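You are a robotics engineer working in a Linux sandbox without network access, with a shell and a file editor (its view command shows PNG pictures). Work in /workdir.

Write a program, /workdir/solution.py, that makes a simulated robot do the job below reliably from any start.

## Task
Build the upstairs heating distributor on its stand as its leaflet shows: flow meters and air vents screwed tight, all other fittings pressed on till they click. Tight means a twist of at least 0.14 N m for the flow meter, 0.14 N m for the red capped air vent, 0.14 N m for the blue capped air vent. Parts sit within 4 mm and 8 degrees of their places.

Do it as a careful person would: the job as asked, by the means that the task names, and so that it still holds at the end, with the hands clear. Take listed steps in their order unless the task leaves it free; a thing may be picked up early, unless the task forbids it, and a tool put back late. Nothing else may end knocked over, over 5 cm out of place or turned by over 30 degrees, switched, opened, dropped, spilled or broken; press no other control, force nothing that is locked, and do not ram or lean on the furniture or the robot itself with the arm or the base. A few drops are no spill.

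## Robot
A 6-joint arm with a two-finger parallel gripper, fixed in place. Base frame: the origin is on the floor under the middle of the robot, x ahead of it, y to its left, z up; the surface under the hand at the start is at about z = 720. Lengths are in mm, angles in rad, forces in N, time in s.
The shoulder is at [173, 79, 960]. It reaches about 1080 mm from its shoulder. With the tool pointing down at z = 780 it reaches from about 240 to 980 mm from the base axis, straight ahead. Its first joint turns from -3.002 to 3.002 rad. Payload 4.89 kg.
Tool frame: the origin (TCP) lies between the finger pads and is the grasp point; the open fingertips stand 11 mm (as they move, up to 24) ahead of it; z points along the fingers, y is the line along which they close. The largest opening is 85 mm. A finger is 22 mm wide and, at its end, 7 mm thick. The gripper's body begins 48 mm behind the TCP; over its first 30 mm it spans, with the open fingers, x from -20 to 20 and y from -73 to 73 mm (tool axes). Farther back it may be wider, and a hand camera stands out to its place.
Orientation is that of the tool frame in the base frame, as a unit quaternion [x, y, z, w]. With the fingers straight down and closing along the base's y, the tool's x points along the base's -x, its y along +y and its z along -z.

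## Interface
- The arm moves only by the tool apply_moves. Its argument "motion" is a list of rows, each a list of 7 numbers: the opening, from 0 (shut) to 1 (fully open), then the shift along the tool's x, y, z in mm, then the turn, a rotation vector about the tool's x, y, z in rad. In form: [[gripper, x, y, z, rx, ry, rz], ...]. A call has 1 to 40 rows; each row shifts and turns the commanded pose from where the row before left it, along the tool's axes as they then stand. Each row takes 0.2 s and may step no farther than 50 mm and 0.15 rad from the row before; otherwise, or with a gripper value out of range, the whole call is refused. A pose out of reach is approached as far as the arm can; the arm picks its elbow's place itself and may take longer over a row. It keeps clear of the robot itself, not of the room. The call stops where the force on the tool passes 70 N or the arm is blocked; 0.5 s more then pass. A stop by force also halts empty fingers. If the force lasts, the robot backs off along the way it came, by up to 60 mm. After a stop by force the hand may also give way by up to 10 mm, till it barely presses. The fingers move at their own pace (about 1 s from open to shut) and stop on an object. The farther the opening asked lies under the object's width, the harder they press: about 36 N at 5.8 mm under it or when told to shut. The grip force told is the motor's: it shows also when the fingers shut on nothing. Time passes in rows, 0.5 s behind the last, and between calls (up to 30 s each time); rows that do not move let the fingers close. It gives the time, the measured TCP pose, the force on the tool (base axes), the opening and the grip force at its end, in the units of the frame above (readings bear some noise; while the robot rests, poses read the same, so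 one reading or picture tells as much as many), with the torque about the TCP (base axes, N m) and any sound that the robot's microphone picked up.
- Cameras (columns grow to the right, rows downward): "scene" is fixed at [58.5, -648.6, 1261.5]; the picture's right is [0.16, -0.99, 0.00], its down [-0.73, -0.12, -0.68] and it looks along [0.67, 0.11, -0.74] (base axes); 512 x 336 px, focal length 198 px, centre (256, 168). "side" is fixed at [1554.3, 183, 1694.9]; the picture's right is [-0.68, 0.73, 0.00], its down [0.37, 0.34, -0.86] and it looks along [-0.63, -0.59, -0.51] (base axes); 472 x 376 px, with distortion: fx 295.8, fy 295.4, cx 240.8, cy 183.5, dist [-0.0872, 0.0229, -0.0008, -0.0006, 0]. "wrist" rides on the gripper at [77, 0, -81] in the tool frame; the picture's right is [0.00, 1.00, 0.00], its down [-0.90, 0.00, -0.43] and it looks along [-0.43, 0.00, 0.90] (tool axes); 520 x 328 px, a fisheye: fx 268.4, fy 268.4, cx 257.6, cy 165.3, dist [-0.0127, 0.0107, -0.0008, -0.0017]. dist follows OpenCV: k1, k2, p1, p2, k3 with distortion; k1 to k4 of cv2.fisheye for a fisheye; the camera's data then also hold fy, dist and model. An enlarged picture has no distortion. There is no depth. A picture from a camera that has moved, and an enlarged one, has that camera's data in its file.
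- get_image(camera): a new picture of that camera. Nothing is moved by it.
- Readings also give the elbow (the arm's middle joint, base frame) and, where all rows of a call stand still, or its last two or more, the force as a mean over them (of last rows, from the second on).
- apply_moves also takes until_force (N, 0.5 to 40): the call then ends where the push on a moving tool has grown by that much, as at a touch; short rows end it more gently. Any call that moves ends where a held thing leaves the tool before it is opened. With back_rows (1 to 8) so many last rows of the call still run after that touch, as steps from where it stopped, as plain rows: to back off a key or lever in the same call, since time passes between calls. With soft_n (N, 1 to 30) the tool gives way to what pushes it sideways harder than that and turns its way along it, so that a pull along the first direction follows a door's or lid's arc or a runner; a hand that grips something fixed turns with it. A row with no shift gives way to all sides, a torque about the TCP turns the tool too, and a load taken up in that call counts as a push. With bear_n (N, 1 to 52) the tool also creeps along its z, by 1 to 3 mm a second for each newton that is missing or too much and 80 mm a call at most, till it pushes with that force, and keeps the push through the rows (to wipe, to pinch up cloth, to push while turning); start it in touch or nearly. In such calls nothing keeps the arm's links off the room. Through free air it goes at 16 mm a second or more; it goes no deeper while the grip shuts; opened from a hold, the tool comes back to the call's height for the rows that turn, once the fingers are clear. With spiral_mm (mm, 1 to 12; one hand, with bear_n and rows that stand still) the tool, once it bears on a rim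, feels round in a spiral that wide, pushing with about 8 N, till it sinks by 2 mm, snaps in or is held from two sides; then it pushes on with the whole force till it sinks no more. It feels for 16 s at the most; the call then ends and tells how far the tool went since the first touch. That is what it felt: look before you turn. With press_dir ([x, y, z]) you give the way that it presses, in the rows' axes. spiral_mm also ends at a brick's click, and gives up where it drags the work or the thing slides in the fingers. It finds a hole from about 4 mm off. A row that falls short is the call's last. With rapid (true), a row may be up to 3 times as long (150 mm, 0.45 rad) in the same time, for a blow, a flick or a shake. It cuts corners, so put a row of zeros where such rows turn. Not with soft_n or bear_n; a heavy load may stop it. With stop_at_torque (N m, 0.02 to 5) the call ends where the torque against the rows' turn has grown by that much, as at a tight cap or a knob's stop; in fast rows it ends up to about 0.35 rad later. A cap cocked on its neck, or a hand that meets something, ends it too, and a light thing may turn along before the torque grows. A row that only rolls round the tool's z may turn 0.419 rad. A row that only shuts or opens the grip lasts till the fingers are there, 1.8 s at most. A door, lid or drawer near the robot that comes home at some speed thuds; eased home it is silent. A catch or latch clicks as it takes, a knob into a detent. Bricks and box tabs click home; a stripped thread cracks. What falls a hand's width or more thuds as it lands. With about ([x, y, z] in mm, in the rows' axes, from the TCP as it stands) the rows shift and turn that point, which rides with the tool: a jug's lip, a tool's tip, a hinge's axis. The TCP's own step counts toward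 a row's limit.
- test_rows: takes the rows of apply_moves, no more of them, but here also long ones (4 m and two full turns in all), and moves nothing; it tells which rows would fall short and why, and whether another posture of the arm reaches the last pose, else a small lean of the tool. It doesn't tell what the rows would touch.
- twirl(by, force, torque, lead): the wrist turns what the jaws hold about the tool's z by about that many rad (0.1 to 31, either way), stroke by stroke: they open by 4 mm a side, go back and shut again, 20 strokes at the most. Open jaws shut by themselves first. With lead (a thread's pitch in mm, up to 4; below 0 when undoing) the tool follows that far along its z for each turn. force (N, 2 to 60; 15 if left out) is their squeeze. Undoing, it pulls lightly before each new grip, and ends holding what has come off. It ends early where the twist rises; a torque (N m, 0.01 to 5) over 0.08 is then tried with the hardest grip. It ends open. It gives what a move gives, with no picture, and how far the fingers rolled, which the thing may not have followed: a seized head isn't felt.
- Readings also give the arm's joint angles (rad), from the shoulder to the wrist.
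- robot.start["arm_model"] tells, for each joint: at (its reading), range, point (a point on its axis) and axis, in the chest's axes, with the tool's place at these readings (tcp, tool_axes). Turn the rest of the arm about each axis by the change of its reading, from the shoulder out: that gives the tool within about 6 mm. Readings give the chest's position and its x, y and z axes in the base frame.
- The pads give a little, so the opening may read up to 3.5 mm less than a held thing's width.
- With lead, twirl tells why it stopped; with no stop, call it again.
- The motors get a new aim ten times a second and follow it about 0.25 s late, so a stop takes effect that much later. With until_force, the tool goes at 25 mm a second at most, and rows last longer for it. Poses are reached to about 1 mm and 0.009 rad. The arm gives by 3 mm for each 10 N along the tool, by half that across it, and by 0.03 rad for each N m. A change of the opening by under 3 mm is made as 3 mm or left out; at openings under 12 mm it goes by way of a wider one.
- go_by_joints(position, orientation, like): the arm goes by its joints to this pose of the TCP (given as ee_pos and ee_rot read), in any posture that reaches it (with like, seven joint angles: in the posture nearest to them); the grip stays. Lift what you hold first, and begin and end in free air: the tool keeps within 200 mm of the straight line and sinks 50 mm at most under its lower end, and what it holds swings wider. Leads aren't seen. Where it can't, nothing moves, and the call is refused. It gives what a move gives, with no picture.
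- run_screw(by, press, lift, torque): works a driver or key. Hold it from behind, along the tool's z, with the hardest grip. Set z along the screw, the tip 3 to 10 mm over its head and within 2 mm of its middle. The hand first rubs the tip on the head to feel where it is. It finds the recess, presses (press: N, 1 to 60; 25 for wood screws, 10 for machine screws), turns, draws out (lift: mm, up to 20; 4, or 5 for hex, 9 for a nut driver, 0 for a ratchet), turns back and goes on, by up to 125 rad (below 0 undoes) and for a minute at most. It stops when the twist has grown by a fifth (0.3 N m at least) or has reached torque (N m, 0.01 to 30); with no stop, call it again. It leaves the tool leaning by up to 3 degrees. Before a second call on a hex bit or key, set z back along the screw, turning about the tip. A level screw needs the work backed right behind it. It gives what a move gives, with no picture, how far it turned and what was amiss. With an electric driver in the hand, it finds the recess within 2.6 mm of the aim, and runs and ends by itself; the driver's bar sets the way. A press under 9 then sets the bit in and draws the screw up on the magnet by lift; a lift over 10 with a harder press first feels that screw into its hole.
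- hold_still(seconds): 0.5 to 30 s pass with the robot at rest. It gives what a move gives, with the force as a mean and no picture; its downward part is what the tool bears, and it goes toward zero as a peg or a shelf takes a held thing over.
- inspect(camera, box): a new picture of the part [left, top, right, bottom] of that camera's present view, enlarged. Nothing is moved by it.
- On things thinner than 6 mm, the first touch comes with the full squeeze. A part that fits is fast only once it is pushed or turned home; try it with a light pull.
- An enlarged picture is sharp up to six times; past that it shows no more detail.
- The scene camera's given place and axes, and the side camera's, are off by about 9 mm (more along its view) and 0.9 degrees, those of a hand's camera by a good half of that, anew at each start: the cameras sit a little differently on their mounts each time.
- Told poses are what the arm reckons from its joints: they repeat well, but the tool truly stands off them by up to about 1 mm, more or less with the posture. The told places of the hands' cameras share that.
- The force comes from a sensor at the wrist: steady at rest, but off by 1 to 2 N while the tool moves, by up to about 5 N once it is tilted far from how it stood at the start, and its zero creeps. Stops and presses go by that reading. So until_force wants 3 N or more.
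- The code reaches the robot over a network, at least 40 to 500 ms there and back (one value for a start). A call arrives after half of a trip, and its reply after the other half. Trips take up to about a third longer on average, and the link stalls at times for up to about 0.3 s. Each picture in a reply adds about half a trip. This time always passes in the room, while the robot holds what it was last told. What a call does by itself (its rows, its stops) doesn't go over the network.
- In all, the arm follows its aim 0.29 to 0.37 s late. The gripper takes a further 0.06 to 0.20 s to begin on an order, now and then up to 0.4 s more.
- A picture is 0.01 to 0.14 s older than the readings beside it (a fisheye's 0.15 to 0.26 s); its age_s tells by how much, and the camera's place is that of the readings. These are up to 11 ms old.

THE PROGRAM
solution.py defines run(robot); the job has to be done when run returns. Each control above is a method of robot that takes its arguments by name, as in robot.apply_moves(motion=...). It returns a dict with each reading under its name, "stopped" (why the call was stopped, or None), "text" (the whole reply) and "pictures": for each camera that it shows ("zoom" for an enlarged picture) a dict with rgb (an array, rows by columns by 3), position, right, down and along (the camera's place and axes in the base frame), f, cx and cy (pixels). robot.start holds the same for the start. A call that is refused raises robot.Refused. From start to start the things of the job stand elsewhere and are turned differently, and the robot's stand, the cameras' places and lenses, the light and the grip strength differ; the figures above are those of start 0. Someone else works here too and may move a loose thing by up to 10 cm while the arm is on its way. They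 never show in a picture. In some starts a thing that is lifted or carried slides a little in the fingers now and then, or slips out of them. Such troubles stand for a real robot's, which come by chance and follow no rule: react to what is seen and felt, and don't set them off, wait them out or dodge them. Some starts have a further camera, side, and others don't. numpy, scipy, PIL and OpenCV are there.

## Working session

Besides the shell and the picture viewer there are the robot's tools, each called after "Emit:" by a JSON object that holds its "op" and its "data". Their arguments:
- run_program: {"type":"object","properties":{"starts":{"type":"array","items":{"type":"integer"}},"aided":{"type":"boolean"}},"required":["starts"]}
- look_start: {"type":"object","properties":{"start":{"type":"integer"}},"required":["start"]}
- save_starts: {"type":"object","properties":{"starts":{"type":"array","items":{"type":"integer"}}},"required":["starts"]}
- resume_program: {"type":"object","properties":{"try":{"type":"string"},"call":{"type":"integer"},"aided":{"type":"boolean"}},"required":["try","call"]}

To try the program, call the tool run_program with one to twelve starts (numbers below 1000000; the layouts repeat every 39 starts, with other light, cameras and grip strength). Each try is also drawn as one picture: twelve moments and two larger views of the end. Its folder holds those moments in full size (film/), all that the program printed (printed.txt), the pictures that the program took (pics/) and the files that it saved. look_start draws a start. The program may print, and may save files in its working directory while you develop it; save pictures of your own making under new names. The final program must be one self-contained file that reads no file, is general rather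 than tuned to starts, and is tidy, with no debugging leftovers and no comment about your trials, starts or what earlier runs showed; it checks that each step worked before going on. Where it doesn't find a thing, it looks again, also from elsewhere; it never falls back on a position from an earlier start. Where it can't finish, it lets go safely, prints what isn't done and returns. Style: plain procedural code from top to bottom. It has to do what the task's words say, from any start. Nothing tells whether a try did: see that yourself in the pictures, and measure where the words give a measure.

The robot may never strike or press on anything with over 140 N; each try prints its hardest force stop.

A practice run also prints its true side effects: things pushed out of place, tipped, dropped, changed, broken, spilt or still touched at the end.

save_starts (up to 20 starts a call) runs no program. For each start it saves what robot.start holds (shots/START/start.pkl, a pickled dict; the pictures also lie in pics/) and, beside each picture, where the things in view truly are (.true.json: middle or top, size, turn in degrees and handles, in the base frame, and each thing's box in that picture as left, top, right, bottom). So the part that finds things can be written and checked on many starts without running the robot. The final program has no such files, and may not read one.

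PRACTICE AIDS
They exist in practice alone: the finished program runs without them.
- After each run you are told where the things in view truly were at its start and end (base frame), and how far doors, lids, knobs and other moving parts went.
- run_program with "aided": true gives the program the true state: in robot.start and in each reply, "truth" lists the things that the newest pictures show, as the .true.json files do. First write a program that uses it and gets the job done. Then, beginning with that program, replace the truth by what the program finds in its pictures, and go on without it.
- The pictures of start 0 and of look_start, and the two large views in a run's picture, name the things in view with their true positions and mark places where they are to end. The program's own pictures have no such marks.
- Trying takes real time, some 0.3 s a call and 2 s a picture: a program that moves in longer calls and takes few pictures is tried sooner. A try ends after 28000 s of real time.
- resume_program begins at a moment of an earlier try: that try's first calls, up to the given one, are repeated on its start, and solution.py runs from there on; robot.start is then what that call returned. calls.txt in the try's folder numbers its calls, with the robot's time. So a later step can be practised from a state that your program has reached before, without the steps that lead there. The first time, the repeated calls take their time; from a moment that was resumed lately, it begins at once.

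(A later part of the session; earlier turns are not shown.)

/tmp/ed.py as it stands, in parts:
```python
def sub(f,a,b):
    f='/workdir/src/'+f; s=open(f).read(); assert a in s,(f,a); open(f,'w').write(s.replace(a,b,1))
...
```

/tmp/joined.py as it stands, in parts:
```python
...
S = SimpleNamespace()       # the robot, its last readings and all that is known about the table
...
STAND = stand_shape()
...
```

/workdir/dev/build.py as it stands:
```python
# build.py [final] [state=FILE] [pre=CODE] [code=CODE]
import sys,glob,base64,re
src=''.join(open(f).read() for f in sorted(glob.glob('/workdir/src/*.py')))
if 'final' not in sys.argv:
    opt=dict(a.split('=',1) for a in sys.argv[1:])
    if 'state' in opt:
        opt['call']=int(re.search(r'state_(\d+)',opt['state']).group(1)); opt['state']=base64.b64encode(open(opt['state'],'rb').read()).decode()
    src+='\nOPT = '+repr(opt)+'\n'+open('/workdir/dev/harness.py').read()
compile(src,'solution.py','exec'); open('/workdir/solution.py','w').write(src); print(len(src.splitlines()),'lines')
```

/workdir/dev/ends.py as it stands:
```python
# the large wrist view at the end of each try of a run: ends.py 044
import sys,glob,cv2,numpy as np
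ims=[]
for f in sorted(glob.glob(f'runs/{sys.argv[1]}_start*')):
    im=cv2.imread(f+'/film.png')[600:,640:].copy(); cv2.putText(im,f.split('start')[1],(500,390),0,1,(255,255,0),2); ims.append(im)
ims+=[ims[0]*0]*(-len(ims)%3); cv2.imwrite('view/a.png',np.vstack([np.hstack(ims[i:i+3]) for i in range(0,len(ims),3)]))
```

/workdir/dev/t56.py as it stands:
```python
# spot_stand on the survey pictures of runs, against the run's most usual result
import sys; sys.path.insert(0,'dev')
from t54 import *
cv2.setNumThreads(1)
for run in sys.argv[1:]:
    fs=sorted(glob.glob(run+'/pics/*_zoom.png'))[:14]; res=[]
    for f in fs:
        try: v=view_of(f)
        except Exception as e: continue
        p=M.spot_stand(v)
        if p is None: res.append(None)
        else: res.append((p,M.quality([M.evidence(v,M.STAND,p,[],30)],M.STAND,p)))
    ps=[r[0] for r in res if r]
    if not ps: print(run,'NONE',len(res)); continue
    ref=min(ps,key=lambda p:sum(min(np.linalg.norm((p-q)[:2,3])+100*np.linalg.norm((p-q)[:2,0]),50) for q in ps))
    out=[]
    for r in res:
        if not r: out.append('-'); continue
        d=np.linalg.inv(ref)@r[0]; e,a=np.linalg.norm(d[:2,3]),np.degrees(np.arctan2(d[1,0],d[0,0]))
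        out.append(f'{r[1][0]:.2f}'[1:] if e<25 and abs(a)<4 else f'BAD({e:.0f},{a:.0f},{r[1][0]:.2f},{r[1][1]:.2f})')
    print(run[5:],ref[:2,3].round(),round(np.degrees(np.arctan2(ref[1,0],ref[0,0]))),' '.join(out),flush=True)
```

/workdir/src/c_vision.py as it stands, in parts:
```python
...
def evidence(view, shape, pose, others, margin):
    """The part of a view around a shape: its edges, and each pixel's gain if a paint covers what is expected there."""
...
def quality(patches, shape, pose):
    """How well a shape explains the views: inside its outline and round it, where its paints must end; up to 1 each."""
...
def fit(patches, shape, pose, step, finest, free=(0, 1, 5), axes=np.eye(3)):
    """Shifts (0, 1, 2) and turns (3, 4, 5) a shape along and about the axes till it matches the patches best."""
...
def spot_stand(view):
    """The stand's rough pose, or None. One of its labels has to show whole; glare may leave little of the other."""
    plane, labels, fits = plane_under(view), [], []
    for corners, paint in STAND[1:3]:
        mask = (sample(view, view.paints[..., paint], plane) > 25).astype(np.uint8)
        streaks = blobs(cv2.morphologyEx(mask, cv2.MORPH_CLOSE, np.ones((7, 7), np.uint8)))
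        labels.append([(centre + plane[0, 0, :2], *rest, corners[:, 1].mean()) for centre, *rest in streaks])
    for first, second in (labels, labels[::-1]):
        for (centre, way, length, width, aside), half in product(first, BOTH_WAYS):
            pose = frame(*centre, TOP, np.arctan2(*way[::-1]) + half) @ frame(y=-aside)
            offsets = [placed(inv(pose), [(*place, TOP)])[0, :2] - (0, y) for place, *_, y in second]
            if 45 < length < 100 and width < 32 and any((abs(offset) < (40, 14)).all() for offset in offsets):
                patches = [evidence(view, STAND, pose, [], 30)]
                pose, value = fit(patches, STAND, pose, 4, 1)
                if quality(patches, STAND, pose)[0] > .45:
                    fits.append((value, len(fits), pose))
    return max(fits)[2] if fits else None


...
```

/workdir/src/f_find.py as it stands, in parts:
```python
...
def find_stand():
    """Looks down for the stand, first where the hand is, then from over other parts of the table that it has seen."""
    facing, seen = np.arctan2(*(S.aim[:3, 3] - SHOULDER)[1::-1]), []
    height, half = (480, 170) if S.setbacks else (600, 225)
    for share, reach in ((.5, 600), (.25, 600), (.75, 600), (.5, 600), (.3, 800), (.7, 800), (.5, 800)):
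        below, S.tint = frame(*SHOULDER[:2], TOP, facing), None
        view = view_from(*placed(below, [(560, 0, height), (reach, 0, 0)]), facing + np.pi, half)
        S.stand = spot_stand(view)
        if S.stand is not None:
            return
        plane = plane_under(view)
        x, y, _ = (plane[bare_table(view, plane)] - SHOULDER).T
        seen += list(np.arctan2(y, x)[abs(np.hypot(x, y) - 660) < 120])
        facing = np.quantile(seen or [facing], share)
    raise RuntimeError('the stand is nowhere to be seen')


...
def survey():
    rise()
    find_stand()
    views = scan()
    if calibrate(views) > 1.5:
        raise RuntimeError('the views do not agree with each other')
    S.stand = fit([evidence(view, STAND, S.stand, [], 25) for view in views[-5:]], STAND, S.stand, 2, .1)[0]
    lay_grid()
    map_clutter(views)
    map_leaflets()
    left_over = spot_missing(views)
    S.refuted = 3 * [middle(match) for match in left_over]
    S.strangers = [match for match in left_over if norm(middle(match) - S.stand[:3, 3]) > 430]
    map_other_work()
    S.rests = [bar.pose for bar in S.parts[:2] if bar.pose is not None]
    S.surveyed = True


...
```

```bash
cd /workdir && python - <<'E'
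import sys; sys.path.insert(0,'dev')
from ed import *
sub('c_vision.py','''                patches = [evidence(view, STAND, pose, [], 30)]
                pose, value = fit(patches, STAND, pose, 4, 1)
                if quality(patches, STAND, pose)[0] > .45:
''','''                pose, value = fit([evidence(view, STAND, pose, [], 30)], STAND, pose, 4, 1)
                if quality([evidence(view, STAND, pose, [], 30)], STAND, pose)[0] > .45:
''')
sub('f_find.py','''    S.stand = fit([evidence(view, STAND, S.stand, [], 25) for view in views[-5:]], STAND, S.stand, 2, .1)[0]
''','''    patches = [evidence(view, STAND, S.stand, [], 25) for view in views[-5:]]
    S.stand = fit(patches, STAND, S.stand, 2, .1)[0]
    if quality(patches, STAND, S.stand)[0] < .35:
        raise RuntimeError('the stand is not where it seemed')
''')
sub('f_find.py','''    """Looks down for the stand, first where the hand is, then from over other parts of the table that it has seen."""
''','''    """Looks down for the stand, first where the hand is, then from over other parts of the table that it has seen.

    After a setback it looks from closer by.
    """
''')
E
sed -n 80,140p dev/harness.py; (OMP_NUM_THREADS=1 timeout 280 python dev/t56.py runs/049_* runs/044_* runs/031_* > /tmp/a.txt 2>&1 &); OMP_NUM_THREADS=1 timeout 280 python dev/t56.py runs/048_* runs/040_* runs/036_* > /tmp/b.txt 2>&1; sleep 5; cat /tmp/a.txt /tmp/b.txt | grep -E "BAD|NONE|rror| [-0-9]+ - "; cat /tmp/a.txt /tmp/b.txt | wc -l
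```

```text
wrap('measure_bar', after=lambda r, bar, seat: bar.pose is not None and tr('   bar', r, (inv(S.stand) @ bar.pose)[:3, 3], truth_of(bar.kind, bar.pose)))
wrap('search', after=lambda r, part: tr('!!! search', part.kind, part.pose is not None and (placed(inv(S.stand), [middle(part)])[0], truth_of(part.kind, part.pose))))
wrap('draw_in', before=checkpoint)
wrap('push', before=lambda p, k: tr('--- push', p.kind, 'c', round(k.cost, 1), k.length, k.way @ S.stand[:3, :3], 'toolz', (inv(S.stand) @ k.start)[:3, 2], placed(inv(S.stand), [middle(p)])[0], round(distance_out(middle(p))), 'axis', (inv(S.stand) @ p.pose)[:3, 2]), after=lambda r, p, most: p.pose is None and tr('--- raked to', placed(inv(S.stand), [p.last_seen])[0]))
wrap('lower', after=lambda r, *a: tr('   above', round(r, 1)))
wrap('carry_out', before=lambda m, view: tr('--- move', m.part.kind, 'final' if m.final else 'to spot', 'cost', round(m.cost, 1), 'w', m.grasp.width, m.grasp.spare, *(['across', round(m.grasp.across), 'roll', [round(np.degrees(np.arctan2(p[2, 1], p[2, 2]))) for p in (m.part.pose, m.goal)], 'r', round(np.degrees(np.arccos(-m.grasp.pose[2, 2].clip(-1, 1))))] if 'bar' in m.part.kind else []), 'swing', round(m.grasp.swing / DEG), 'pitch', round(np.degrees(np.arccos(m.part.pose[2, 2].clip(-1, 1)))), 'from', placed(inv(S.stand), [middle(m.part)])[0], 'to', (inv(S.stand) @ m.goal)[:3, 3]))
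_print = print
def print(*a, **k):
    _print(*a, **k)
    if 'file' not in k: tr('!!!', *a)
_run = run; T0 = time.time()
def run(robot):
    spy = Spy(robot)
    try:
        if 'state' in OPT:
            d = pickle.loads(zlib.decompress(base64.b64decode(OPT['state']))); S.strangers, S.refuted, S.upsets, S.rests = [], [], 0, [d['stand'] @ frame(0, y, 12) for y in (-150, -213)]; vars(S).update(d); S.robot = spy; [vars(p).setdefault(k, 0) for p in S.parts for k in ('misses', 'scans', 'handled')]
            keep, stand = S.clutter.astype(np.float32), S.stand; S.stand = S.map_pose @ frame(650, 450); lay_grid(); S.clutter, S.stand = keep, stand; map_leaflets(); map_other_work()
            note(robot.start, S.aim)
            exec(OPT.get('code', 'assemble()'), globals())
        else:
            globals()['START'] = robot.start; exec(OPT.get('pre', ''), globals())
            _run(spy)
    except (Exception, SystemExit):
        print(traceback.format_exc()[-900:])
    finally:
        pickle.dump(LOG, open('log.pkl', 'wb'))
        print('filled', sum(p.fitted for p in S.parts), 't', S.reply['t'], 'cpu', round(time.process_time()), 'wall', round(time.time() - T0))
049_start11726 [ 596. -308.] 44 .80 - .73 .88 .91 .88 .91 - - - .78 .88 .86 -
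049_start11727 [ 558. -347.] 45 .79 - .88 .86 .88 .87 .91 - - .88 .84 .86 .85 -
049_start11728 [ 521. -383.] 46 .78 .92 .89 .85 .87 .84 .87 - - .81 - .85 .89 -
049_start11729 [ 594. -451.] 45 .81 .88 .86 .82 .84 .82 .87 - - - .81 .84 .82 -
049_start11730 [ 669. -376.] 46 .79 - - .78 .65 .78 .82 .78 - - .79 .76 .78 .78
049_start11731 [ 593. -383.] 45 .82 - .73 .85 .92 .88 .90 - - - .80 .89 .89 -
049_start11732 [ 520. -382.] 46 .73 .90 .85 .80 .84 .81 .87 - - .81 .76 .85 .85 -
049_start11733 [760. -49.] -90 .86 .64 .91 .91 .91 .87 .88 - - - .85 .89 .91 .91
049_start11734 [ 631. -347.] 45 .86 .90 .88 .91 .91 .83 .84 - - - .87 .90 .89 -
049_start11735 [ 662. -319.] 45 .83 .91 .88 .88 .91 .83 .79 - - - .78 .86 .86 -
049_start11736 [690. 205.] 90 .81 - .84 .86 .88 .81 .85 - - - .83 .88 .78 -
049_start11737 [ 667. -310.] 46 .83 - .90 .90 .90 .85 .90 - - - .86 .88 .86 -
044_start3900 [ 581. -511.] -135 .81 .55 .86 .90 .89 .84 .86 - - BAD(26,0,0.81,0.76) BAD(26,0,0.84,0.84) BAD(26,-0,0.88,0.86) .89 BAD(25,0,0.90,0.86)
044_start3901 [ 590. -380.] 45 .78 .89 .89 .90 .90 .85 .89 - - .87 .84 .88 .88 -
044_start3902 [ 594. -385.] 45 .81 - .92 .89 .88 .87 .90 - - .88 .84 .88 .87 -
044_start3903 [ 558. -419.] 44 .76 .86 .84 .79 .79 .80 .83 - - .78 .75 .82 .75 .77
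044_start3904 [ 659. -249.] -89 .78 - .88 .86 .87 .85 .86 - - - .84 .86 .85 -
044_start3907 [ 596. -312.] 45 .71 .88 .82 .79 .81 .77 .86 - - .74 .70 .83 .80 -
044_start3908 [ 558. -348.] 45 .83 - .91 .91 .92 .88 .87 - - .92 .87 .89 .88 -
044_start3909 [ 558. -418.] 45 .79 - .90 .88 .89 .85 .90 - - .89 .83 .86 .85 -
044_start3910 [ 592. -313.] 45 .84 .89 .89 .87 .88 .87 .92 - - .85 .83 .87 .86 -
044_start3914 [ 625. -279.] 45 .84 .91 .91 .91 .91 .87 .86 - - - .83 .90 .91 -
044_start3920 [ 671. -386.] 45 .82 - .88 .90 .89 .85 .87 - - - .84 .87 .88 -
044_start3925 [ 559. -352.] 46 .76 .84 .81 .80 .81 .79 .85 - - - .73 .79 .76 -
031_start79 [ 588. -386.] 45 .79 .83 .86 .86 .88 .83 .88 - - .86 .83 .85 .84 -
031_start82 [ 663. -247.] -90 .82 - .91 .91 .91 .88 .85 - - - .86 .89 .89 .67
031_start83 [ 660. -240.] 45 .79 .90 .88 .87 .89 .85 .79 - - - .84 .86 .86 -
031_start84 [ 558. -418.] 45 .89 - .71 .84 .91 .89 .85 - - - .81 .90 .89 -
031_start86 [ 560. -348.] 45 .77 .85 .83 .82 .87 .82 .88 - - - .83 .87 .86 -
031_start87 [ 558. -418.] 45 .75 .89 .86 .81 .84 .84 .89 - - .83 .80 .84 .83 -
031_start88 [ 594. -311.] 45 .79 - .85 .85 .87 .84 .89 - - .86 .83 .86 .85 -
031_start89 [ 556. -276.] 45 .84 .92 .90 .92 .92 .87 .90 - - .90 .87 .90 .90 -
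031_start90 [ 632. -273.] 45 .75 - .86 .84 .83 .76 .80 - - - .81 .85 .78 -
031_start92 [ 631. -278.] 45 .70 .88 .81 .73 .72 .68 .88 - - - - .78 .78 -
031_start93 [ 558. -340.] 45 .81 - .86 .88 .91 .86 .89 - - - .85 .88 .84 -
031_start94 [ 621. -285.] 45 BAD(29,0,0.71,0.93) .85 .71 .77 .84 .74 .77 - - - - BAD(26,-0,0.79,0.91) BAD(28,0,0.80,0.92) -
048_start7811 [ 558. -272.] 45 .79 .90 .90 .91 .92 .85 .84 - - .91 .86 .88 .88 -
048_start7812 [ 626. -273.] 45 .83 .89 .88 .90 .91 .82 .82 - - - .86 .89 .88 -
048_start7813 [ 660. -304.] 45 .83 - .89 .90 .91 .87 .78 - - - .86 .89 .87 -
048_start7815 [ 561. -350.] 45 .73 - .87 .81 .83 .80 .87 - - - .72 .75 .85 -
048_start7816 [ 620. -280.] 44 .78 .87 .71 .73 .82 .81 .87 - - - - .79 .84 -
048_start7817 [ 625. -415.] 44 .80 .88 .86 .83 .86 .82 .89 - - - .80 .85 .84 -
048_start7818 [708. -97.] -91 .87 - .88 .91 .92 .88 .84 - - - .84 .91 .92 .91
048_start7819 [ 598. -456.] 45 .83 .85 .83 .86 .90 .90 .91 - - - .84 .88 .88 -
048_start7821 [ 663. -237.] 44 .78 - .89 .88 .88 .84 .91 - - - .84 .87 .88 -
048_start7822 [ 625. -419.] 45 .84 .90 .88 .89 .90 .83 .84 - - - .83 .87 .87 -
048_start7823 [ 661. -312.] 45 .81 .76 .90 .89 .90 .87 .92 - - - .84 .87 .87 -
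048_start7824 [ 592. -305.] 45 .82 - .90 .91 .91 .88 .90 - - .91 .87 .89 .88 -
040_start395 [ 662. -237.] 45 .76 - .89 .89 .88 .83 .90 - - - .83 .83 .84 -
040_start396 [ 563. -418.] 45 .74 .89 .87 .83 .85 .83 .86 - - .84 .80 .84 .84 -
040_start417 [ 560. -346.] 45 .75 - .88 .84 .90 .82 .91 - - - .79 .83 .88 -
040_start418 [ 523. -383.] 45 .80 .90 .90 .87 .88 .89 .93 - - - .86 .89 .87 -
040_start421 [ 590. -383.] 46 .85 .91 .91 .92 .93 .88 .90 - - .93 .89 .91 .89 -
040_start422 [ 521. -381.] 45 .83 - .89 .89 .92 .90 .94 - - - .87 .90 .89 -
040_start423 [760. -50.] -90 .77 .63 .87 .82 .82 .75 .79 - - - .77 .83 .82 .80
040_start424 [ 629. -350.] 45 .84 .87 .87 .90 .91 .86 .88 - - - .85 .89 .88 -
040_start425 [ 667. -316.] 45 .72 - .86 .82 .83 .78 .81 - - - .83 .83 .81 -
040_start426 [690. 200.] 90 .81 - .84 .88 .90 .87 .90 - - - .82 .88 .86 -
040_start427 [ 665. -307.] 45 BAD(26,0,0.67,0.98) - .84 .79 .77 .69 .75 - - - .80 .77 .66 -
040_start428 [ 524. -383.] 45 .80 - .90 .88 .89 .86 .91 - - .88 .83 .86 .85 -
036_start134 [ 629. -416.] 45 .86 .85 - .86 .89 .92 .89 .93 - - - .87 .91 .89
036_start135 [712. -98.] -90 .71 .87 .81 .74 .79 .75 .80 - - .70 .71 .80 .82 .77
036_start136 [ 592. -452.] 45 .83 - .87 .89 .91 .86 .84 - - .89 .85 .89 .87 -
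036_start137 [ 671. -380.] 45 .68 - .81 .80 .80 .70 .77 - - - .76 .77 .71 -
036_start138 [ 658. -246.] 45 .81 .90 .85 .83 .89 .87 .80 - - - - .86 .87 -
036_start139 [ 634. -424.] 45 .82 - .69 .83 .90 .87 .88 - - - .76 .87 .86 -
036_start141 [ 588. -309.] 45 .79 .91 .90 .88 .90 .88 .90 - - .88 .83 .87 .86 -
036_start142 [ 557. -344.] 45 .81 - .83 .88 .92 .89 .92 - - - .82 .92 .88 -
036_start143 [ 595. -313.] 45 .75 .87 .86 .81 .83 .79 .85 - - - .80 .84 .78 -
036_start90 [ 633. -273.] 46 .75 - .85 .83 .83 .76 .80 - - - .82 .85 .78 -
036_start93 [ 559. -340.] 45 .81 - .86 .88 .91 .86 .89 - - - .86 .89 .84 -
036_start94 [ 621. -286.] 45 BAD(29,0,0.71,0.91) .83 .72 .78 .84 .74 .76 - - - - BAD(27,0,0.79,0.90) BAD(28,0,0.80,0.93) -
72
```

```bash
cd /workdir && python dev/build.py "pre=_fs=find_stand
def find_stand():
    if not S.setbacks: raise RuntimeError('test')
    _fs()"
```

```text
2009 lines
```

Emit:
{"op": "run_program", "data": {"starts": [11730], "aided": true}}

```text
start 11730: the program ran to its end; ended at 2089 s after 632 calls; force stops 0; side effects: none; picture: runs/050_start11730/film.png
truly, at the start (base frame, mm): flow bar middle [748.0, -512.0, 750.0], turned 45.0 degrees; return bar middle [792.0, -556.0, 750.0], turned 45.0 degrees; saddle clip middle [541.0, -678.0, 731.0], turned 92.0 degrees; saddle clip middle [448.0, -777.0, 731.0], turned 84.0 degrees; saddle clip middle [299.0, -561.0, 731.0], turned 47.0 degrees; saddle clip middle [443.0, -652.0, 731.0], turned -162.0 degrees; flow meter middle [1001.0, -287.0, 733.0], turned -174.0 degrees; flow meter middle [720.0, -111.0, 733.0], turned 53.0 degrees; flow meter middle [782.0, -200.0, 733.0], turned 83.0 degrees; flow meter middle [864.0, -258.0, 733.0], turned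 -10.0 degrees; red capped air vent middle [881.0, -88.0, 735.0], turned -102.0 degrees; blue capped air vent middle [358.0, -620.0, 735.0], turned -155.0 degrees; valve actuator middle [958.0, -183.0, 740.0], turned -131.0 degrees; valve actuator middle [1000.0, -96.0, 740.0], turned -124.0 degrees; valve actuator middle [993.0, -397.0, 740.0], turned -139.0 degrees; valve actuator middle [943.0, -2.0, 740.0], turned 19.0 degrees
truly, at the end (base frame, mm): flow bar middle [608.0, -374.0, 800.0], turned 45.0 degrees; return bar middle [673.0, -437.0, 767.0], turned 45.0 degrees; saddle clip middle [552.0, -431.0, 810.0], turned 45.0 degrees; saddle clip middle [714.0, -269.0, 810.0], turned 45.0 degrees; saddle clip middle [778.0, -332.0, 777.0], turned 45.0 degrees; saddle clip middle [615.0, -495.0, 777.0], turned -135.0 degrees; flow meter middle [650.0, -332.0, 846.0], turned -166.0 degrees; flow meter middle [614.0, -368.0, 846.0], turned 178.0 degrees; flow meter middle [579.0, -403.0, 846.0], turned 33.0 degrees; flow meter middle [685.0, -297.0, 846.0], turned -105.0 degrees; red capped air vent middle [743.0, -239.0, 842.0], turned -95.0 degrees; blue capped air vent middle [807.0, -302.0, 809.0], turned 19.0 degrees; valve actuator middle [714.0, -395.0, 810.0], turned 36.0 degrees; valve actuator middle [644.0, -466.0, 810.0], turned -128.0 degrees; valve actuator middle [679.0, -431.0, 810.0], turned 76.0 degrees; valve actuator middle [749.0, -360.0, 810.0], turned 37.0 degrees
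Setback: test.
Setback: the actuator left the fingers.
Setback: the meter left the fingers.
Setback: the meter left the fingers.
Setback: the meter left the fingers.
Setback: the actuator did not find its stud.
filled 20 t 2088.9 cpu 175 wall 2992
```

```bash
cd /workdir && python dev/build.py final && awk 'length>120' solution.py | wc -l && cp solution.py dev/final_051.py && rm -rf /tmp/src_051 && cp -r src /tmp/src_051 && grep -n -i "harness\|truth\|pickle\|open(" solution.py | head; python dev/tv.py runs/050_start11730 | grep -n -B2 -A3 "Setback" | cut -c1-220 | head -70
```

```text
1901 lines
0
1-
2:  1 !!! Setback: test.
3-  47 red handle to spot c21.2 w 54 16 sw60 pitch 90 from [-260.2 33.4] to [340. 200.] ^-0.4 w54.0 ^0.1
4-  59 red dial to spot c13.9 w 37.5 16 sw0 pitch 0 from [-226.8 -39.3] to [280. 10.] ^-0.3 w37.6 ^0.0
5-= 69 flow bar
--
21-= 152
22-  154 actuator to spot c20.9 w 40 16 sw45 pitch 90 from [237.9 -165.6] to [-310. 40.] ^0.3 w39.2 [160 draw_in/take/back_off LEFT]
23:  160 !!! Setback: the actuator left the fingers.
24-= 161
25-  165 !!! search actuator (array([248.5, -169.5, 20.]), 'actuator: [-0.5 -1.2 0.] yaw -55.0 vs -145 tilt 91 vs 90')
26-= 165
--
47-= 285 meter
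48-  287 meter final c0.0 w 26 16 sw0 pitch 0 from [349.2 289.8] to [-76.2 45.3] ^0.4 w25.6 [293 work_on/take/back_off LEFT]
49:  293 !!! Setback: the meter left the fingers.
50-  298 !!! search meter (array([394.9, 255.4, 13.]), 'meter: [-0.2 -0.9 0.] yaw -83.0 vs 8 tilt 91 vs 90')
51-  300 meter to spot c15.8 w 26 16 sw52 pitch 90 from [229.8 151.9] to [240. 170.] ^0.3 w25.6 [306 work_on/take/back_off LEFT]
52:  306 !!! Setback: the meter left the fingers.
53-  311 !!! search meter (array([250.2, 159. , 13.]), 'meter: [0.8 -0.4 0.] yaw 133.0 vs 52 tilt 91 vs 90')
54-  313 meter to spot c18.5 w 26 16 sw45 pitch 90 from [210.2 45.2] to [250. 80.] ^0.2 w25.6 ^0.2
55-  325 meter final c0.0 w 26 16 sw0 pitch 0 from [251.7 81.5] to [-76.2 45.3] ^-0.2 w25.2 ^6.2
--
58-= 337 meter
59-  339 meter to spot c19.3 w 26 16 sw60 pitch 90 from [249.6 158.3] to [-330. -0.] ^0.2 w25.6 heard: thud stopped in row 14: the held  [346 set_down/bring/travel LEFT]
60:  346 !!! Setback: the meter left the fingers.
61-  351 !!! search meter (array([200.8, 141.9, 13.]), 'meter: [0.6 -0.3 0.] yaw 149.0 vs -120 tilt 91 vs 90')
62-  353 meter to spot c17.7 w 26 16 sw60 pitch 90 from [201.2 141.9] to [190. 140.] ^0.1 w25.6 ^-0.6
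63-  365 meter final c0.0 w 26 16 sw0 pitch 0 from [190.8 140.8] to [-26.2 45.1] ^-0.2 w25.6 ^7.3
--
87-  521 actuator to spot c13.3 w 40 16 sw45 pitch 90 from [279.5 112.5] to [270. 110.] ^-0.6 w39.6 ^0.7
88-  533 actuator final c0.0 w 40 16 sw0 pitch 0 from [270.1 110.4] to [75.4 -44.6] ^0.8 w39.6 ^24.8 spiral38.8  [-3.1, -1.3, -0.1]
89:  542 !!! Setback: the actuator did not find its stud. ^23.0 ^22.8
90-  550 actuator final c0.0 w 40 16 sw0 pitch 0 from [270.2 112.] to [75.4 -44.6] ^0.9 w39.6 ^4.3 heard: snap STOP ^3.1
91-= 562 blue handle
92-  564 blue handle to spot c17.1 w 54 16 sw52 pitch 90 from [-366.4 -117.7] to [-330. -80.] ^0.8 w54.0 ^-0.0
```

Emit:
{"op": "run_program", "data": {"starts": [15600,15602,15605,15606,15609,15612,15619,15622,15630,15638], "aided": false}}

```text
start 15600: the program ran to its end; ended at 2242 s after 616 calls; force stops 0; side effects: none; picture: runs/051_start15600/film.png
truly, at the start (base frame, mm): flow bar middle [490.0, -372.0, 750.0], turned -135.0 degrees; return bar middle [445.0, -327.0, 750.0], turned -135.0 degrees; saddle clip middle [963.0, -417.0, 731.0], turned 85.0 degrees; saddle clip middle [695.0, -262.0, 731.0], turned 60.0 degrees; saddle clip middle [807.0, -136.0, 731.0], turned 30.0 degrees; saddle clip middle [656.0, -148.0, 731.0], turned -117.0 degrees; flow meter middle [431.0, -638.0, 733.0], turned 122.0 degrees; flow meter middle [438.0, -840.0, 733.0], turned 52.0 degrees; flow meter middle [258.0, -533.0, 733.0], turned -52.0 degrees; flow meter middle [314.0, -863.0, 733.0], turned -97.0 degrees; red capped air vent middle [334.0, -771.0, 735.0], turned 165.0 degrees; blue capped air vent middle [748.0, -78.0, 735.0], turned -161.0 degrees; valve actuator middle [515.0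, -713.0, 740.0], turned 95.0 degrees; valve actuator middle [229.0, -783.0, 740.0], turned -26.0 degrees; valve actuator middle [601.0, -624.0, 740.0], turned 24.0 degrees; valve actuator middle [254.0, -628.0, 740.0], turned -104.0 degrees
truly, at the end (base frame, mm): flow bar middle [629.0, -510.0, 800.0], turned -135.0 degrees; return bar middle [565.0, -446.0, 767.0], turned -135.0 degrees; saddle clip middle [622.0, -389.0, 777.0], turned 45.0 degrees; saddle clip middle [523.0, -615.0, 810.0], turned 45.0 degrees; saddle clip middle [460.0, -552.0, 777.0], turned 45.0 degrees; saddle clip middle [686.0, -453.0, 810.0], turned -135.0 degrees; flow meter middle [658.0, -480.0, 846.0], turned -110.0 degrees; flow meter middle [552.0, -586.0, 846.0], turned -149.0 degrees; flow meter middle [587.0, -551.0, 846.0], turned 162.0 degrees; flow meter middle [623.0, -516.0, 846.0], turned -132.0 degrees; red capped air vent middle [494.0, -644.0, 842.0], turned 12.0 degrees; blue capped air vent middle [430.0, -580.0, 809.0], turned 41.0 degrees; valve actuator middle [488.0, -522.0, 810.0], turned -124.0 degrees; valve actuator middle [524.0, -487.0, 810.0], turned -146.0 degrees; valve actuator middle [595.0, -417.0, 810.0], turned 3.0 degrees; valve actuator middle [559.0, -452.0, 810.0], turned 111.0 degrees
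Setback: the meter left the fingers.
Setback: the meter left the fingers.
Setback: the actuator left the fingers.

start 15602: the program ran to its end; ended at 1875 s after 595 calls; force stops 0; side effects: none; picture: runs/051_start15602/film.png
truly, at the start (base frame, mm): flow bar middle [677.0, -512.0, 750.0], turned 45.0 degrees; return bar middle [721.0, -556.0, 750.0], turned 45.0 degrees; saddle clip middle [483.0, -740.0, 731.0], turned 17.0 degrees; saddle clip middle [448.0, -557.0, 731.0], turned -154.0 degrees; saddle clip middle [341.0, -461.0, 731.0], turned -146.0 degrees; saddle clip middle [317.0, -639.0, 731.0], turned 82.0 degrees; flow meter middle [959.0, -266.0, 733.0], turned 157.0 degrees; flow meter middle [947.0, -380.0, 733.0], turned -134.0 degrees; flow meter middle [960.0, -130.0, 733.0], turned -143.0 degrees; flow meter middle [850.0, -181.0, 733.0], turned -6.0 degrees; red capped air vent middle [646.0, -117.0, 735.0], turned 36.0 degrees; blue capped air vent middle [263.0, -552.0, 735.0], turned 82.0 degrees; valve actuator middle [758.0, -102.0, 740.0], turned -68.0 degrees; valve actuator middle [723.0, 0.0, 740.0], turned -87.0 degrees; valve actuator middle [885.0, -346.0, 740.0], turned 17.0 degrees; valve actuator middle [734.0, -235.0, 740.0], turned 126.0 degrees
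truly, at the end (base frame, mm): flow bar middle [538.0, -374.0, 800.0], turned 45.0 degrees; return bar middle [603.0, -437.0, 767.0], turned 45.0 degrees; saddle clip middle [707.0, -332.0, 777.0], turned 45.0 degrees; saddle clip middle [544.0, -495.0, 777.0], turned -135.0 degrees; saddle clip middle [643.0, -269.0, 810.0], turned -135.0 degrees; saddle clip middle [481.0, -431.0, 810.0], turned 45.0 degrees; flow meter middle [508.0, -403.0, 846.0], turned -112.0 degrees; flow meter middle [544.0, -368.0, 846.0], turned -131.0 degrees; flow meter middle [579.0, -333.0, 846.0], turned -135.0 degrees; flow meter middle [614.0, -297.0, 846.0], turned 89.0 degrees; red capped air vent middle [672.0, -239.0, 842.0], turned 93.0 degrees; blue capped air vent middle [737.0, -301.0, 809.0], turned 51.0 degrees; valve actuator middle [574.0, -466.0, 810.0], turned 27.0 degrees; valve actuator middle [609.0, -431.0, 810.0], turned 56.0 degrees; valve actuator middle [644.0, -395.0, 810.0], turned -124.0 degrees; valve actuator middle [679.0, -360.0, 810.0], turned 55.0 degrees

start 15605: the program ran to its end; ended at 2063 s after 592 calls; force stops 0; side effects: none; picture: runs/051_start15605/film.png
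truly, at the start (base frame, mm): flow bar middle [747.0, -370.0, 750.0], turned 45.0 degrees; return bar middle [792.0, -415.0, 750.0], turned 45.0 degrees; saddle clip middle [634.0, -621.0, 731.0], turned 113.0 degrees; saddle clip middle [228.0, -330.0, 731.0], turned -141.0 degrees; saddle clip middle [450.0, -303.0, 731.0], turned -46.0 degrees; saddle clip middle [496.0, -481.0, 731.0], turned -135.0 degrees; flow meter middle [868.0, -27.0, 733.0], turned 59.0 degrees; flow meter middle [1027.0, -77.0, 733.0], turned -43.0 degrees; flow meter middle [823.0, -97.0, 733.0], turned -137.0 degrees; flow meter middle [990.0, 17.0, 733.0], turned 126.0 degrees; red capped air vent middle [947.0, 114.0, 735.0], turned 150.0 degrees; blue capped air vent middle [529.0, -689.0, 735.0], turned 88.0 degrees; valve actuator middle [566.0, -192.0, 740.0], turned -147.0 degrees; valve actuator middle [935.0, -133.0, 740.0], turned 170.0 degrees; valve actuator middle [823.0, 125.0, 740.0], turned 84.0 degrees; valve actuator middle [663.0, 14.0, 740.0], turned 166.0 degrees
truly, at the end (base frame, mm): flow bar middle [608.0, -232.0, 800.0], turned 45.0 degrees; return bar middle [673.0, -296.0, 767.0], turned 45.0 degrees; saddle clip middle [552.0, -290.0, 810.0], turned 46.0 degrees; saddle clip middle [714.0, -127.0, 810.0], turned -135.0 degrees; saddle clip middle [778.0, -191.0, 777.0], turned 45.0 degrees; saddle clip middle [615.0, -353.0, 777.0], turned -135.0 degrees; flow meter middle [614.0, -226.0, 846.0], turned -118.0 degrees; flow meter middle [650.0, -191.0, 846.0], turned 55.0 degrees; flow meter middle [685.0, -156.0, 846.0], turned 113.0 degrees; flow meter middle [579.0, -262.0, 846.0], turned -126.0 degrees; red capped air vent middle [743.0,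 -97.0, 842.0], turned -105.0 degrees; blue capped air vent middle [807.0, -161.0, 809.0], turned -70.0 degrees; valve actuator middle [644.0, -326.0, 810.0], turned -102.0 degrees; valve actuator middle [714.0, -255.0, 810.0], turned -73.0 degrees; valve actuator middle [679.0, -290.0, 810.0], turned -94.0 degrees; valve actuator middle [750.0, -219.0, 810.0], turned -81.0 degrees

start 15606: the program ran to its end; ended at 2110 s after 626 calls; force stops 0; side effects: none; picture: runs/051_start15606/film.png
truly, at the start (base frame, mm): flow bar middle [641.0, -547.0, 750.0], turned 45.0 degrees; return bar middle [686.0, -592.0, 750.0], turned 45.0 degrees; saddle clip middle [425.0, -722.0, 731.0], turned 171.0 degrees; saddle clip middle [358.0, -574.0, 731.0], turned 152.0 degrees; saddle clip middle [312.0, -484.0, 731.0], turned 11.0 degrees; saddle clip middle [481.0, -759.0, 731.0], turned -50.0 degrees; flow meter middle [714.0, -251.0, 733.0], turned 105.0 degrees; flow meter middle [767.0, -319.0, 733.0], turned -50.0 degrees; flow meter middle [895.0, -366.0, 733.0], turned -52.0 degrees; flow meter middle [830.0, -248.0, 733.0], turned -33.0 degrees; red capped air vent middle [983.0, -306.0, 735.0], turned 120.0 degrees; blue capped air vent middle [252.0, -714.0, 735.0], turned 170.0 degrees; valve actuator middle [725.0, -142.0, 740.0], turned 130.0 degrees; valve actuator middle [764.0, -25.0, 740.0], turned -2.0 degrees; valve actuator middle [645.0, -166.0, 740.0], turned 149.0 degrees; valve actuator middle [822.0, -94.0, 740.0], turned -112.0 degrees
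truly, at the end (base frame, mm): flow bar middle [503.0, -409.0, 800.0], turned 45.0 degrees; return bar middle [567.0, -472.0, 767.0], turned 45.0 degrees; saddle clip middle [509.0, -530.0, 777.0], turned -135.0 degrees; saddle clip middle [672.0, -368.0, 777.0], turned -135.0 degrees; saddle clip middle [446.0, -467.0, 810.0], turned 45.0 degrees; saddle clip middle [608.0, -304.0, 810.0], turned 45.0 degrees; flow meter middle [579.0, -332.0, 846.0], turned -131.0 degrees; flow meter middle [544.0, -367.0, 846.0], turned 115.0 degrees; flow meter middle [509.0, -403.0, 846.0], turned 73.0 degrees; flow meter middle [473.0, -438.0, 846.0], turned 38.0 degrees; red capped air vent middle [637.0, -274.0, 842.0], turned -26.0 degrees; blue capped air vent middle [702.0, -338.0, 809.0], turned -133.0 degrees; valve actuator middle [608.0, -431.0, 810.0], turned -79.0 degrees; valve actuator middle [573.0, -466.0, 810.0], turned -162.0 degrees; valve actuator middle [644.0, -396.0, 810.0], turned 66.0 degrees; valve actuator middle [538.0, -501.0, 810.0], turned 66.0 degrees
Setback: the blue vent is no longer where it was.
Setback: the meter left the fingers.
Setback: something lies where the actuator was to go.
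Setback: the blue handle left the fingers.

start 15609: the program ran to its end; ended at 2000 s after 597 calls; force stops 0; side effects: none; picture: runs/051_start15609/film.png
truly, at the start (base frame, mm): flow bar middle [641.0, -547.0, 750.0], turned 45.0 degrees; return bar middle [686.0, -592.0, 750.0], turned 45.0 degrees; saddle clip middle [324.0, -506.0, 731.0], turned -140.0 degrees; saddle clip middle [410.0, -813.0, 731.0], turned 48.0 degrees; saddle clip middle [378.0, -422.0, 731.0], turned -163.0 degrees; saddle clip middle [342.0, -721.0, 731.0], turned 68.0 degrees; flow meter middle [966.0, -283.0, 733.0], turned 103.0 degrees; flow meter middle [928.0, -361.0, 733.0], turned 125.0 degrees; flow meter middle [783.0, -347.0, 733.0], turned -172.0 degrees; flow meter middle [591.0, -208.0, 733.0], turned -172.0 degrees; red capped air vent middle [846.0, -161.0, 735.0], turned 77.0 degrees; blue capped air vent middle [426.0, -705.0, 735.0], turned -33.0 degrees; valve actuator middle [764.0, -229.0, 740.0], turned -127.0 degrees; valve actuator middle [846.0, -286.0, 740.0], turned 79.0 degrees; valve actuator middle [725.0, -125.0, 740.0], turned -91.0 degrees; valve actuator middle [773.0, -59.0, 740.0], turned -129.0 degrees
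truly, at the end (base frame, mm): flow bar middle [502.0, -409.0, 800.0], turned 45.0 degrees; return bar middle [566.0, -473.0, 767.0], turned 45.0 degrees; saddle clip middle [608.0, -304.0, 810.0], turned -135.0 degrees; saddle clip middle [445.0, -467.0, 810.0], turned 45.0 degrees; saddle clip middle [672.0, -368.0, 777.0], turned -135.0 degrees; saddle clip middle [509.0, -530.0, 777.0], turned 45.0 degrees; flow meter middle [508.0, -403.0, 846.0], turned 67.0 degrees; flow meter middle [473.0, -439.0, 846.0], turned -165.0 degrees; flow meter middle [544.0, -368.0, 846.0], turned -151.0 degrees; flow meter middle [579.0, -332.0, 846.0], turned -152.0 degrees; red capped air vent middle [637.0, -274.0, 842.0], turned -139.0 degrees; blue capped air vent middle [701.0, -338.0, 809.0], turned -126.0 degrees; valve actuator middle [643.0, -396.0, 810.0], turned 61.0 degrees; valve actuator middle [537.0, -502.0, 810.0], turned -140.0 degrees; valve actuator middle [572.0, -467.0, 810.0], turned -1.0 degrees; valve actuator middle [607.0, -431.0, 810.0], turned -26.0 degrees

start 15612: the program ran to its end; ended at 2246 s after 668 calls; force stops 0; side effects: none; picture: runs/051_start15612/film.png
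truly, at the start (base frame, mm): flow bar middle [712.0, -406.0, 750.0], turned 45.0 degrees; return bar middle [757.0, -450.0, 750.0], turned 45.0 degrees; saddle clip middle [394.0, -494.0, 731.0], turned 127.0 degrees; saddle clip middle [456.0, -419.0, 731.0], turned -26.0 degrees; saddle clip middle [677.0, -361.0, 731.0], turned 144.0 degrees; saddle clip middle [289.0, -307.0, 731.0], turned 73.0 degrees; flow meter middle [647.0, -119.0, 733.0], turned 28.0 degrees; flow meter middle [951.0, -98.0, 733.0], turned 126.0 degrees; flow meter middle [859.0, 2.0, 733.0], turned 67.0 degrees; flow meter middle [1018.0, -229.0, 733.0], turned 104.0 degrees; red capped air vent middle [767.0, -37.0, 735.0], turned -155.0 degrees; blue capped air vent middle [520.0, -726.0, 735.0], turned 164.0 degrees; valve actuator middle [971.0, -304.0, 740.0], turned 130.0 degrees; valve actuator middle [920.0, -257.0, 740.0], turned -155.0 degrees; valve actuator middle [879.0, -151.0, 740.0], turned 164.0 degrees; valve actuator middle [799.0, 99.0, 740.0], turned -6.0 degrees
truly, at the end (base frame, mm): flow bar middle [573.0, -268.0, 800.0], turned 45.0 degrees; return bar middle [636.0, -332.0, 767.0], turned 45.0 degrees; saddle clip middle [679.0, -163.0, 810.0], turned -135.0 degrees; saddle clip middle [580.0, -389.0, 777.0], turned 45.0 degrees; saddle clip middle [742.0, -226.0, 777.0], turned -135.0 degrees; saddle clip middle [516.0, -325.0, 810.0], turned 45.0 degrees; flow meter middle [650.0, -191.0, 846.0], turned 66.0 degrees; flow meter middle [614.0, -226.0, 846.0], turned -75.0 degrees; flow meter middle [579.0, -262.0, 846.0], turned -115.0 degrees; flow meter middle [543.0, -297.0, 846.0], turned 172.0 degrees; red capped air vent middle [708.0, -133.0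, 842.0], turned -37.0 degrees; blue capped air vent middle [771.0, -197.0, 809.0], turned 31.0 degrees; valve actuator middle [607.0, -361.0, 810.0], turned -145.0 degrees; valve actuator middle [642.0, -326.0, 810.0], turned -115.0 degrees; valve actuator middle [713.0, -255.0, 810.0], turned -119.0 degrees; valve actuator middle [678.0, -290.0, 810.0], turned -99.0 degrees

start 15619: the program ran to its end; ended at 2083 s after 638 calls; force stops 0; side effects: none; picture: runs/051_start15619/film.png
truly, at the start (base frame, mm): flow bar middle [677.0, -583.0, 750.0], turned 45.0 degrees; return bar middle [721.0, -627.0, 750.0], turned 45.0 degrees; saddle clip middle [516.0, -859.0, 731.0], turned 12.0 degrees; saddle clip middle [388.0, -468.0, 731.0], turned 19.0 degrees; saddle clip middle [256.0, -549.0, 731.0], turned -139.0 degrees; saddle clip middle [315.0, -777.0, 731.0], turned 36.0 degrees; flow meter middle [969.0, -391.0, 733.0], turned -105.0 degrees; flow meter middle [908.0, -257.0, 733.0], turned 103.0 degrees; flow meter middle [869.0, -152.0, 733.0], turned -27.0 degrees; flow meter middle [819.0, -208.0, 733.0], turned -167.0 degrees; red capped air vent middle [621.0, -223.0, 735.0], turned 157.0 degrees; blue capped air vent middle [193.0, -614.0, 735.0], turned -139.0 degrees; valve actuator middle [877.0, -353.0, 740.0], turned 0.0 degrees; valve actuator middle [720.0, -227.0, 740.0], turned 156.0 degrees; valve actuator middle [773.0, -271.0, 740.0], turned 44.0 degrees; valve actuator middle [709.0, -87.0, 740.0], turned 141.0 degrees
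truly, at the end (base frame, mm): flow bar middle [539.0, -444.0, 800.0], turned 45.0 degrees; return bar middle [602.0, -508.0, 767.0], turned 45.0 degrees; saddle clip middle [481.0, -502.0, 810.0], turned 45.0 degrees; saddle clip middle [643.0, -339.0, 810.0], turned 45.0 degrees; saddle clip middle [707.0, -403.0, 777.0], turned -135.0 degrees; saddle clip middle [544.0, -566.0, 777.0], turned 45.0 degrees; flow meter middle [509.0, -474.0, 846.0], turned -64.0 degrees; flow meter middle [545.0, -438.0, 846.0], turned -86.0 degrees; flow meter middle [580.0, -403.0, 846.0], turned -132.0 degrees; flow meter middle [615.0, -367.0, 846.0], turned -97.0 degrees; red capped air vent middle [673.0, -309.0, 842.0], turned 3.0 degrees; blue capped air vent middle [736.0, -373.0, 809.0], turned -126.0 degrees; valve actuator middle [643.0, -467.0, 810.0], turned 116.0 degrees; valve actuator middle [608.0, -502.0, 810.0], turned -116.0 degrees; valve actuator middle [573.0, -538.0, 810.0], turned 99.0 degrees; valve actuator middle [678.0, -431.0, 810.0], turned -101.0 degrees
Setback: the fingers did not shut on the red handle as they should.

start 15622: the program ran to its end; ended at 2824 s after 861 calls; force stops 0; side effects: none; picture: runs/051_start15622/film.png
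truly, at the start (base frame, mm): flow bar middle [712.0, -547.0, 750.0], turned 45.0 degrees; return bar middle [757.0, -592.0, 750.0], turned 45.0 degrees; saddle clip middle [437.0, -713.0, 731.0], turned 126.0 degrees; saddle clip middle [262.0, -643.0, 731.0], turned 158.0 degrees; saddle clip middle [439.0, -543.0, 731.0], turned -101.0 degrees; saddle clip middle [360.0, -701.0, 731.0], turned 14.0 degrees; flow meter middle [677.0, -48.0, 733.0], turned -11.0 degrees; flow meter middle [985.0, -323.0, 733.0], turned -134.0 degrees; flow meter middle [700.0, -182.0, 733.0], turned -56.0 degrees; flow meter middle [848.0, -301.0, 733.0], turned 112.0 degrees; red capped air vent middle [1009.0, -229.0, 735.0], turned -42.0 degrees; blue capped air vent middle [343.0, -544.0, 735.0], turned -135.0 degrees; valve actuator middle [938.0, -415.0, 740.0], turned 129.0 degrees; valve actuator middle [876.0, -111.0, 740.0], turned 59.0 degrees; valve actuator middle [956.0, -158.0, 740.0], turned -92.0 degrees; valve actuator middle [872.0, -204.0, 740.0], turned 47.0 degrees
truly, at the end (base frame, mm): flow bar middle [574.0, -409.0, 800.0], turned 45.0 degrees; return bar middle [637.0, -473.0, 767.0], turned 45.0 degrees; saddle clip middle [743.0, -368.0, 777.0], turned -135.0 degrees; saddle clip middle [679.0, -304.0, 810.0], turned -135.0 degrees; saddle clip middle [580.0, -530.0, 777.0], turned -137.0 degrees; saddle clip middle [516.0, -467.0, 810.0], turned 45.0 degrees; flow meter middle [580.0, -403.0, 846.0], turned 39.0 degrees; flow meter middle [545.0, -439.0, 846.0], turned -97.0 degrees; flow meter middle [615.0, -367.0, 846.0], turned -70.0 degrees; flow meter middle [650.0, -332.0, 846.0], turned -84.0 degrees; red capped air vent middle [708.0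, -274.0, 842.0], turned -142.0 degrees; blue capped air vent middle [771.0, -338.0, 809.0], turned 78.0 degrees; valve actuator middle [608.0, -503.0, 810.0], turned -121.0 degrees; valve actuator middle [713.0, -396.0, 810.0], turned -116.0 degrees; valve actuator middle [643.0, -467.0, 810.0], turned 160.0 degrees; valve actuator middle [678.0, -432.0, 810.0], turned -85.0 degrees

start 15630: the program ran to its end; ended at 1907 s after 555 calls; force stops 0; side effects: none; picture: runs/051_start15630/film.png
truly, at the start (base frame, mm): flow bar middle [748.0, -512.0, 750.0], turned 45.0 degrees; return bar middle [792.0, -556.0, 750.0], turned 45.0 degrees; saddle clip middle [541.0, -678.0, 731.0], turned 92.0 degrees; saddle clip middle [448.0, -777.0, 731.0], turned 84.0 degrees; saddle clip middle [299.0, -561.0, 731.0], turned 47.0 degrees; saddle clip middle [443.0, -652.0, 731.0], turned -162.0 degrees; flow meter middle [1001.0, -287.0, 733.0], turned -174.0 degrees; flow meter middle [720.0, -111.0, 733.0], turned 53.0 degrees; flow meter middle [782.0, -200.0, 733.0], turned 83.0 degrees; flow meter middle [864.0, -258.0, 733.0], turned -10.0 degrees; red capped air vent middle [881.0, -88.0, 735.0], turned -102.0 degrees; blue capped air vent middle [358.0, -620.0, 735.0], turned -155.0 degrees; valve actuator middle [958.0, -183.0, 740.0], turned -131.0 degrees; valve actuator middle [1000.0, -96.0, 740.0], turned -124.0 degrees; valve actuator middle [993.0, -397.0, 740.0], turned -139.0 degrees; valve actuator middle [943.0, -2.0, 740.0], turned 19.0 degrees
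truly, at the end (base frame, mm): flow bar middle [608.0, -374.0, 800.0], turned 45.0 degrees; return bar middle [672.0, -437.0, 767.0], turned 45.0 degrees; saddle clip middle [615.0, -495.0, 777.0], turned 45.0 degrees; saddle clip middle [778.0, -332.0, 777.0], turned 45.0 degrees; saddle clip middle [552.0, -431.0, 810.0], turned 45.0 degrees; saddle clip middle [714.0, -269.0, 810.0], turned -135.0 degrees; flow meter middle [579.0, -403.0, 846.0], turned -139.0 degrees; flow meter middle [649.0, -333.0, 846.0], turned -125.0 degrees; flow meter middle [614.0, -368.0, 846.0], turned -143.0 degrees; flow meter middle [685.0, -297.0, 846.0], turned 77.0 degrees; red capped air vent middle [743.0, -239.0, 842.0], turned -55.0 degrees; blue capped air vent middle [807.0, -302.0, 809.0], turned 58.0 degrees; valve actuator middle [714.0, -396.0, 810.0], turned -89.0 degrees; valve actuator middle [678.0, -431.0, 810.0], turned -87.0 degrees; valve actuator middle [643.0, -466.0, 810.0], turned -127.0 degrees; valve actuator middle [749.0, -360.0, 810.0], turned -91.0 degrees
Setback: the fingers did not shut on the red dial as they should.

start 15638: the program ran to its end; ended at 2027 s after 629 calls; force stops 0; side effects: none; picture: runs/051_start15638/film.png
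truly, at the start (base frame, mm): flow bar middle [606.0, -512.0, 750.0], turned 45.0 degrees; return bar middle [651.0, -556.0, 750.0], turned 45.0 degrees; saddle clip middle [394.0, -778.0, 731.0], turned 43.0 degrees; saddle clip middle [412.0, -607.0, 731.0], turned 57.0 degrees; saddle clip middle [352.0, -559.0, 731.0], turned -64.0 degrees; saddle clip middle [255.0, -703.0, 731.0], turned 115.0 degrees; flow meter middle [646.0, -195.0, 733.0], turned 85.0 degrees; flow meter middle [573.0, -121.0, 733.0], turned 151.0 degrees; flow meter middle [786.0, -297.0, 733.0], turned -7.0 degrees; flow meter middle [887.0, -344.0, 733.0], turned -103.0 degrees; red capped air vent middle [768.0, -106.0, 735.0], turned 27.0 degrees; blue capped air vent middle [392.0, -698.0, 735.0], turned 94.0 degrees; valve actuator middle [548.0, -208.0, 740.0], turned -154.0 degrees; valve actuator middle [826.0, -16.0, 740.0], turned 117.0 degrees; valve actuator middle [947.0, -279.0, 740.0], turned 148.0 degrees; valve actuator middle [824.0, -226.0, 740.0], turned -128.0 degrees
truly, at the end (base frame, mm): flow bar middle [468.0, -374.0, 800.0], turned 45.0 degrees; return bar middle [531.0, -438.0, 767.0], turned 45.0 degrees; saddle clip middle [636.0, -332.0, 777.0], turned 45.0 degrees; saddle clip middle [474.0, -495.0, 777.0], turned 45.0 degrees; saddle clip middle [410.0, -431.0, 810.0], turned 45.0 degrees; saddle clip middle [573.0, -269.0, 810.0], turned -135.0 degrees; flow meter middle [438.0, -403.0, 846.0], turned -85.0 degrees; flow meter middle [509.0, -332.0, 846.0], turned -83.0 degrees; flow meter middle [474.0, -368.0, 846.0], turned -96.0 degrees; flow meter middle [544.0, -297.0, 846.0], turned -59.0 degrees; red capped air vent middle [602.0,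 -239.0, 842.0], turned -71.0 degrees; blue capped air vent middle [665.0, -303.0, 809.0], turned -100.0 degrees; valve actuator middle [572.0, -396.0, 810.0], turned -118.0 degrees; valve actuator middle [607.0, -361.0, 810.0], turned -90.0 degrees; valve actuator middle [537.0, -432.0, 810.0], turned -109.0 degrees; valve actuator middle [502.0, -467.0, 810.0], turned 55.0 degrees
```

```bash
cd /workdir && cmp solution.py runs/051_start15600/solution.py && echo same && cat runs/051_start*/printed.txt | sort | uniq -c && python dev/ends.py 051 && grep -n -i "start [0-9]\|trial\b\|debug\|todo\|print(" solution.py
```

```text
same
      1 Setback: something lies where the actuator was to go.
      1 Setback: the actuator left the fingers.
      1 Setback: the blue handle left the fingers.
      1 Setback: the blue vent is no longer where it was.
      1 Setback: the fingers did not shut on the red dial as they should.
      1 Setback: the fingers did not shut on the red handle as they should.
      3 Setback: the meter left the fingers.
623:            trial = pose.copy()
625:                trial[:3, 3] += sign * step * axes[:, way]
627:                trial[:3, :3] = Rotation.from_rotvec(sign * step / lever * axes[:, way - 3]).as_matrix() @ pose[:3, :3]
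628:                trial[:3, 3] += (pose - trial)[:3, :3] @ centre
629:            value = score(patches, shape, trial)
631:                best, pose, moved = value, trial, True
1860:            print(f'Setback: {setback}.')
1901:        print('Not done. Still to be put on:', ', '.join(part.kind for part in S.parts if not part.fitted))
```

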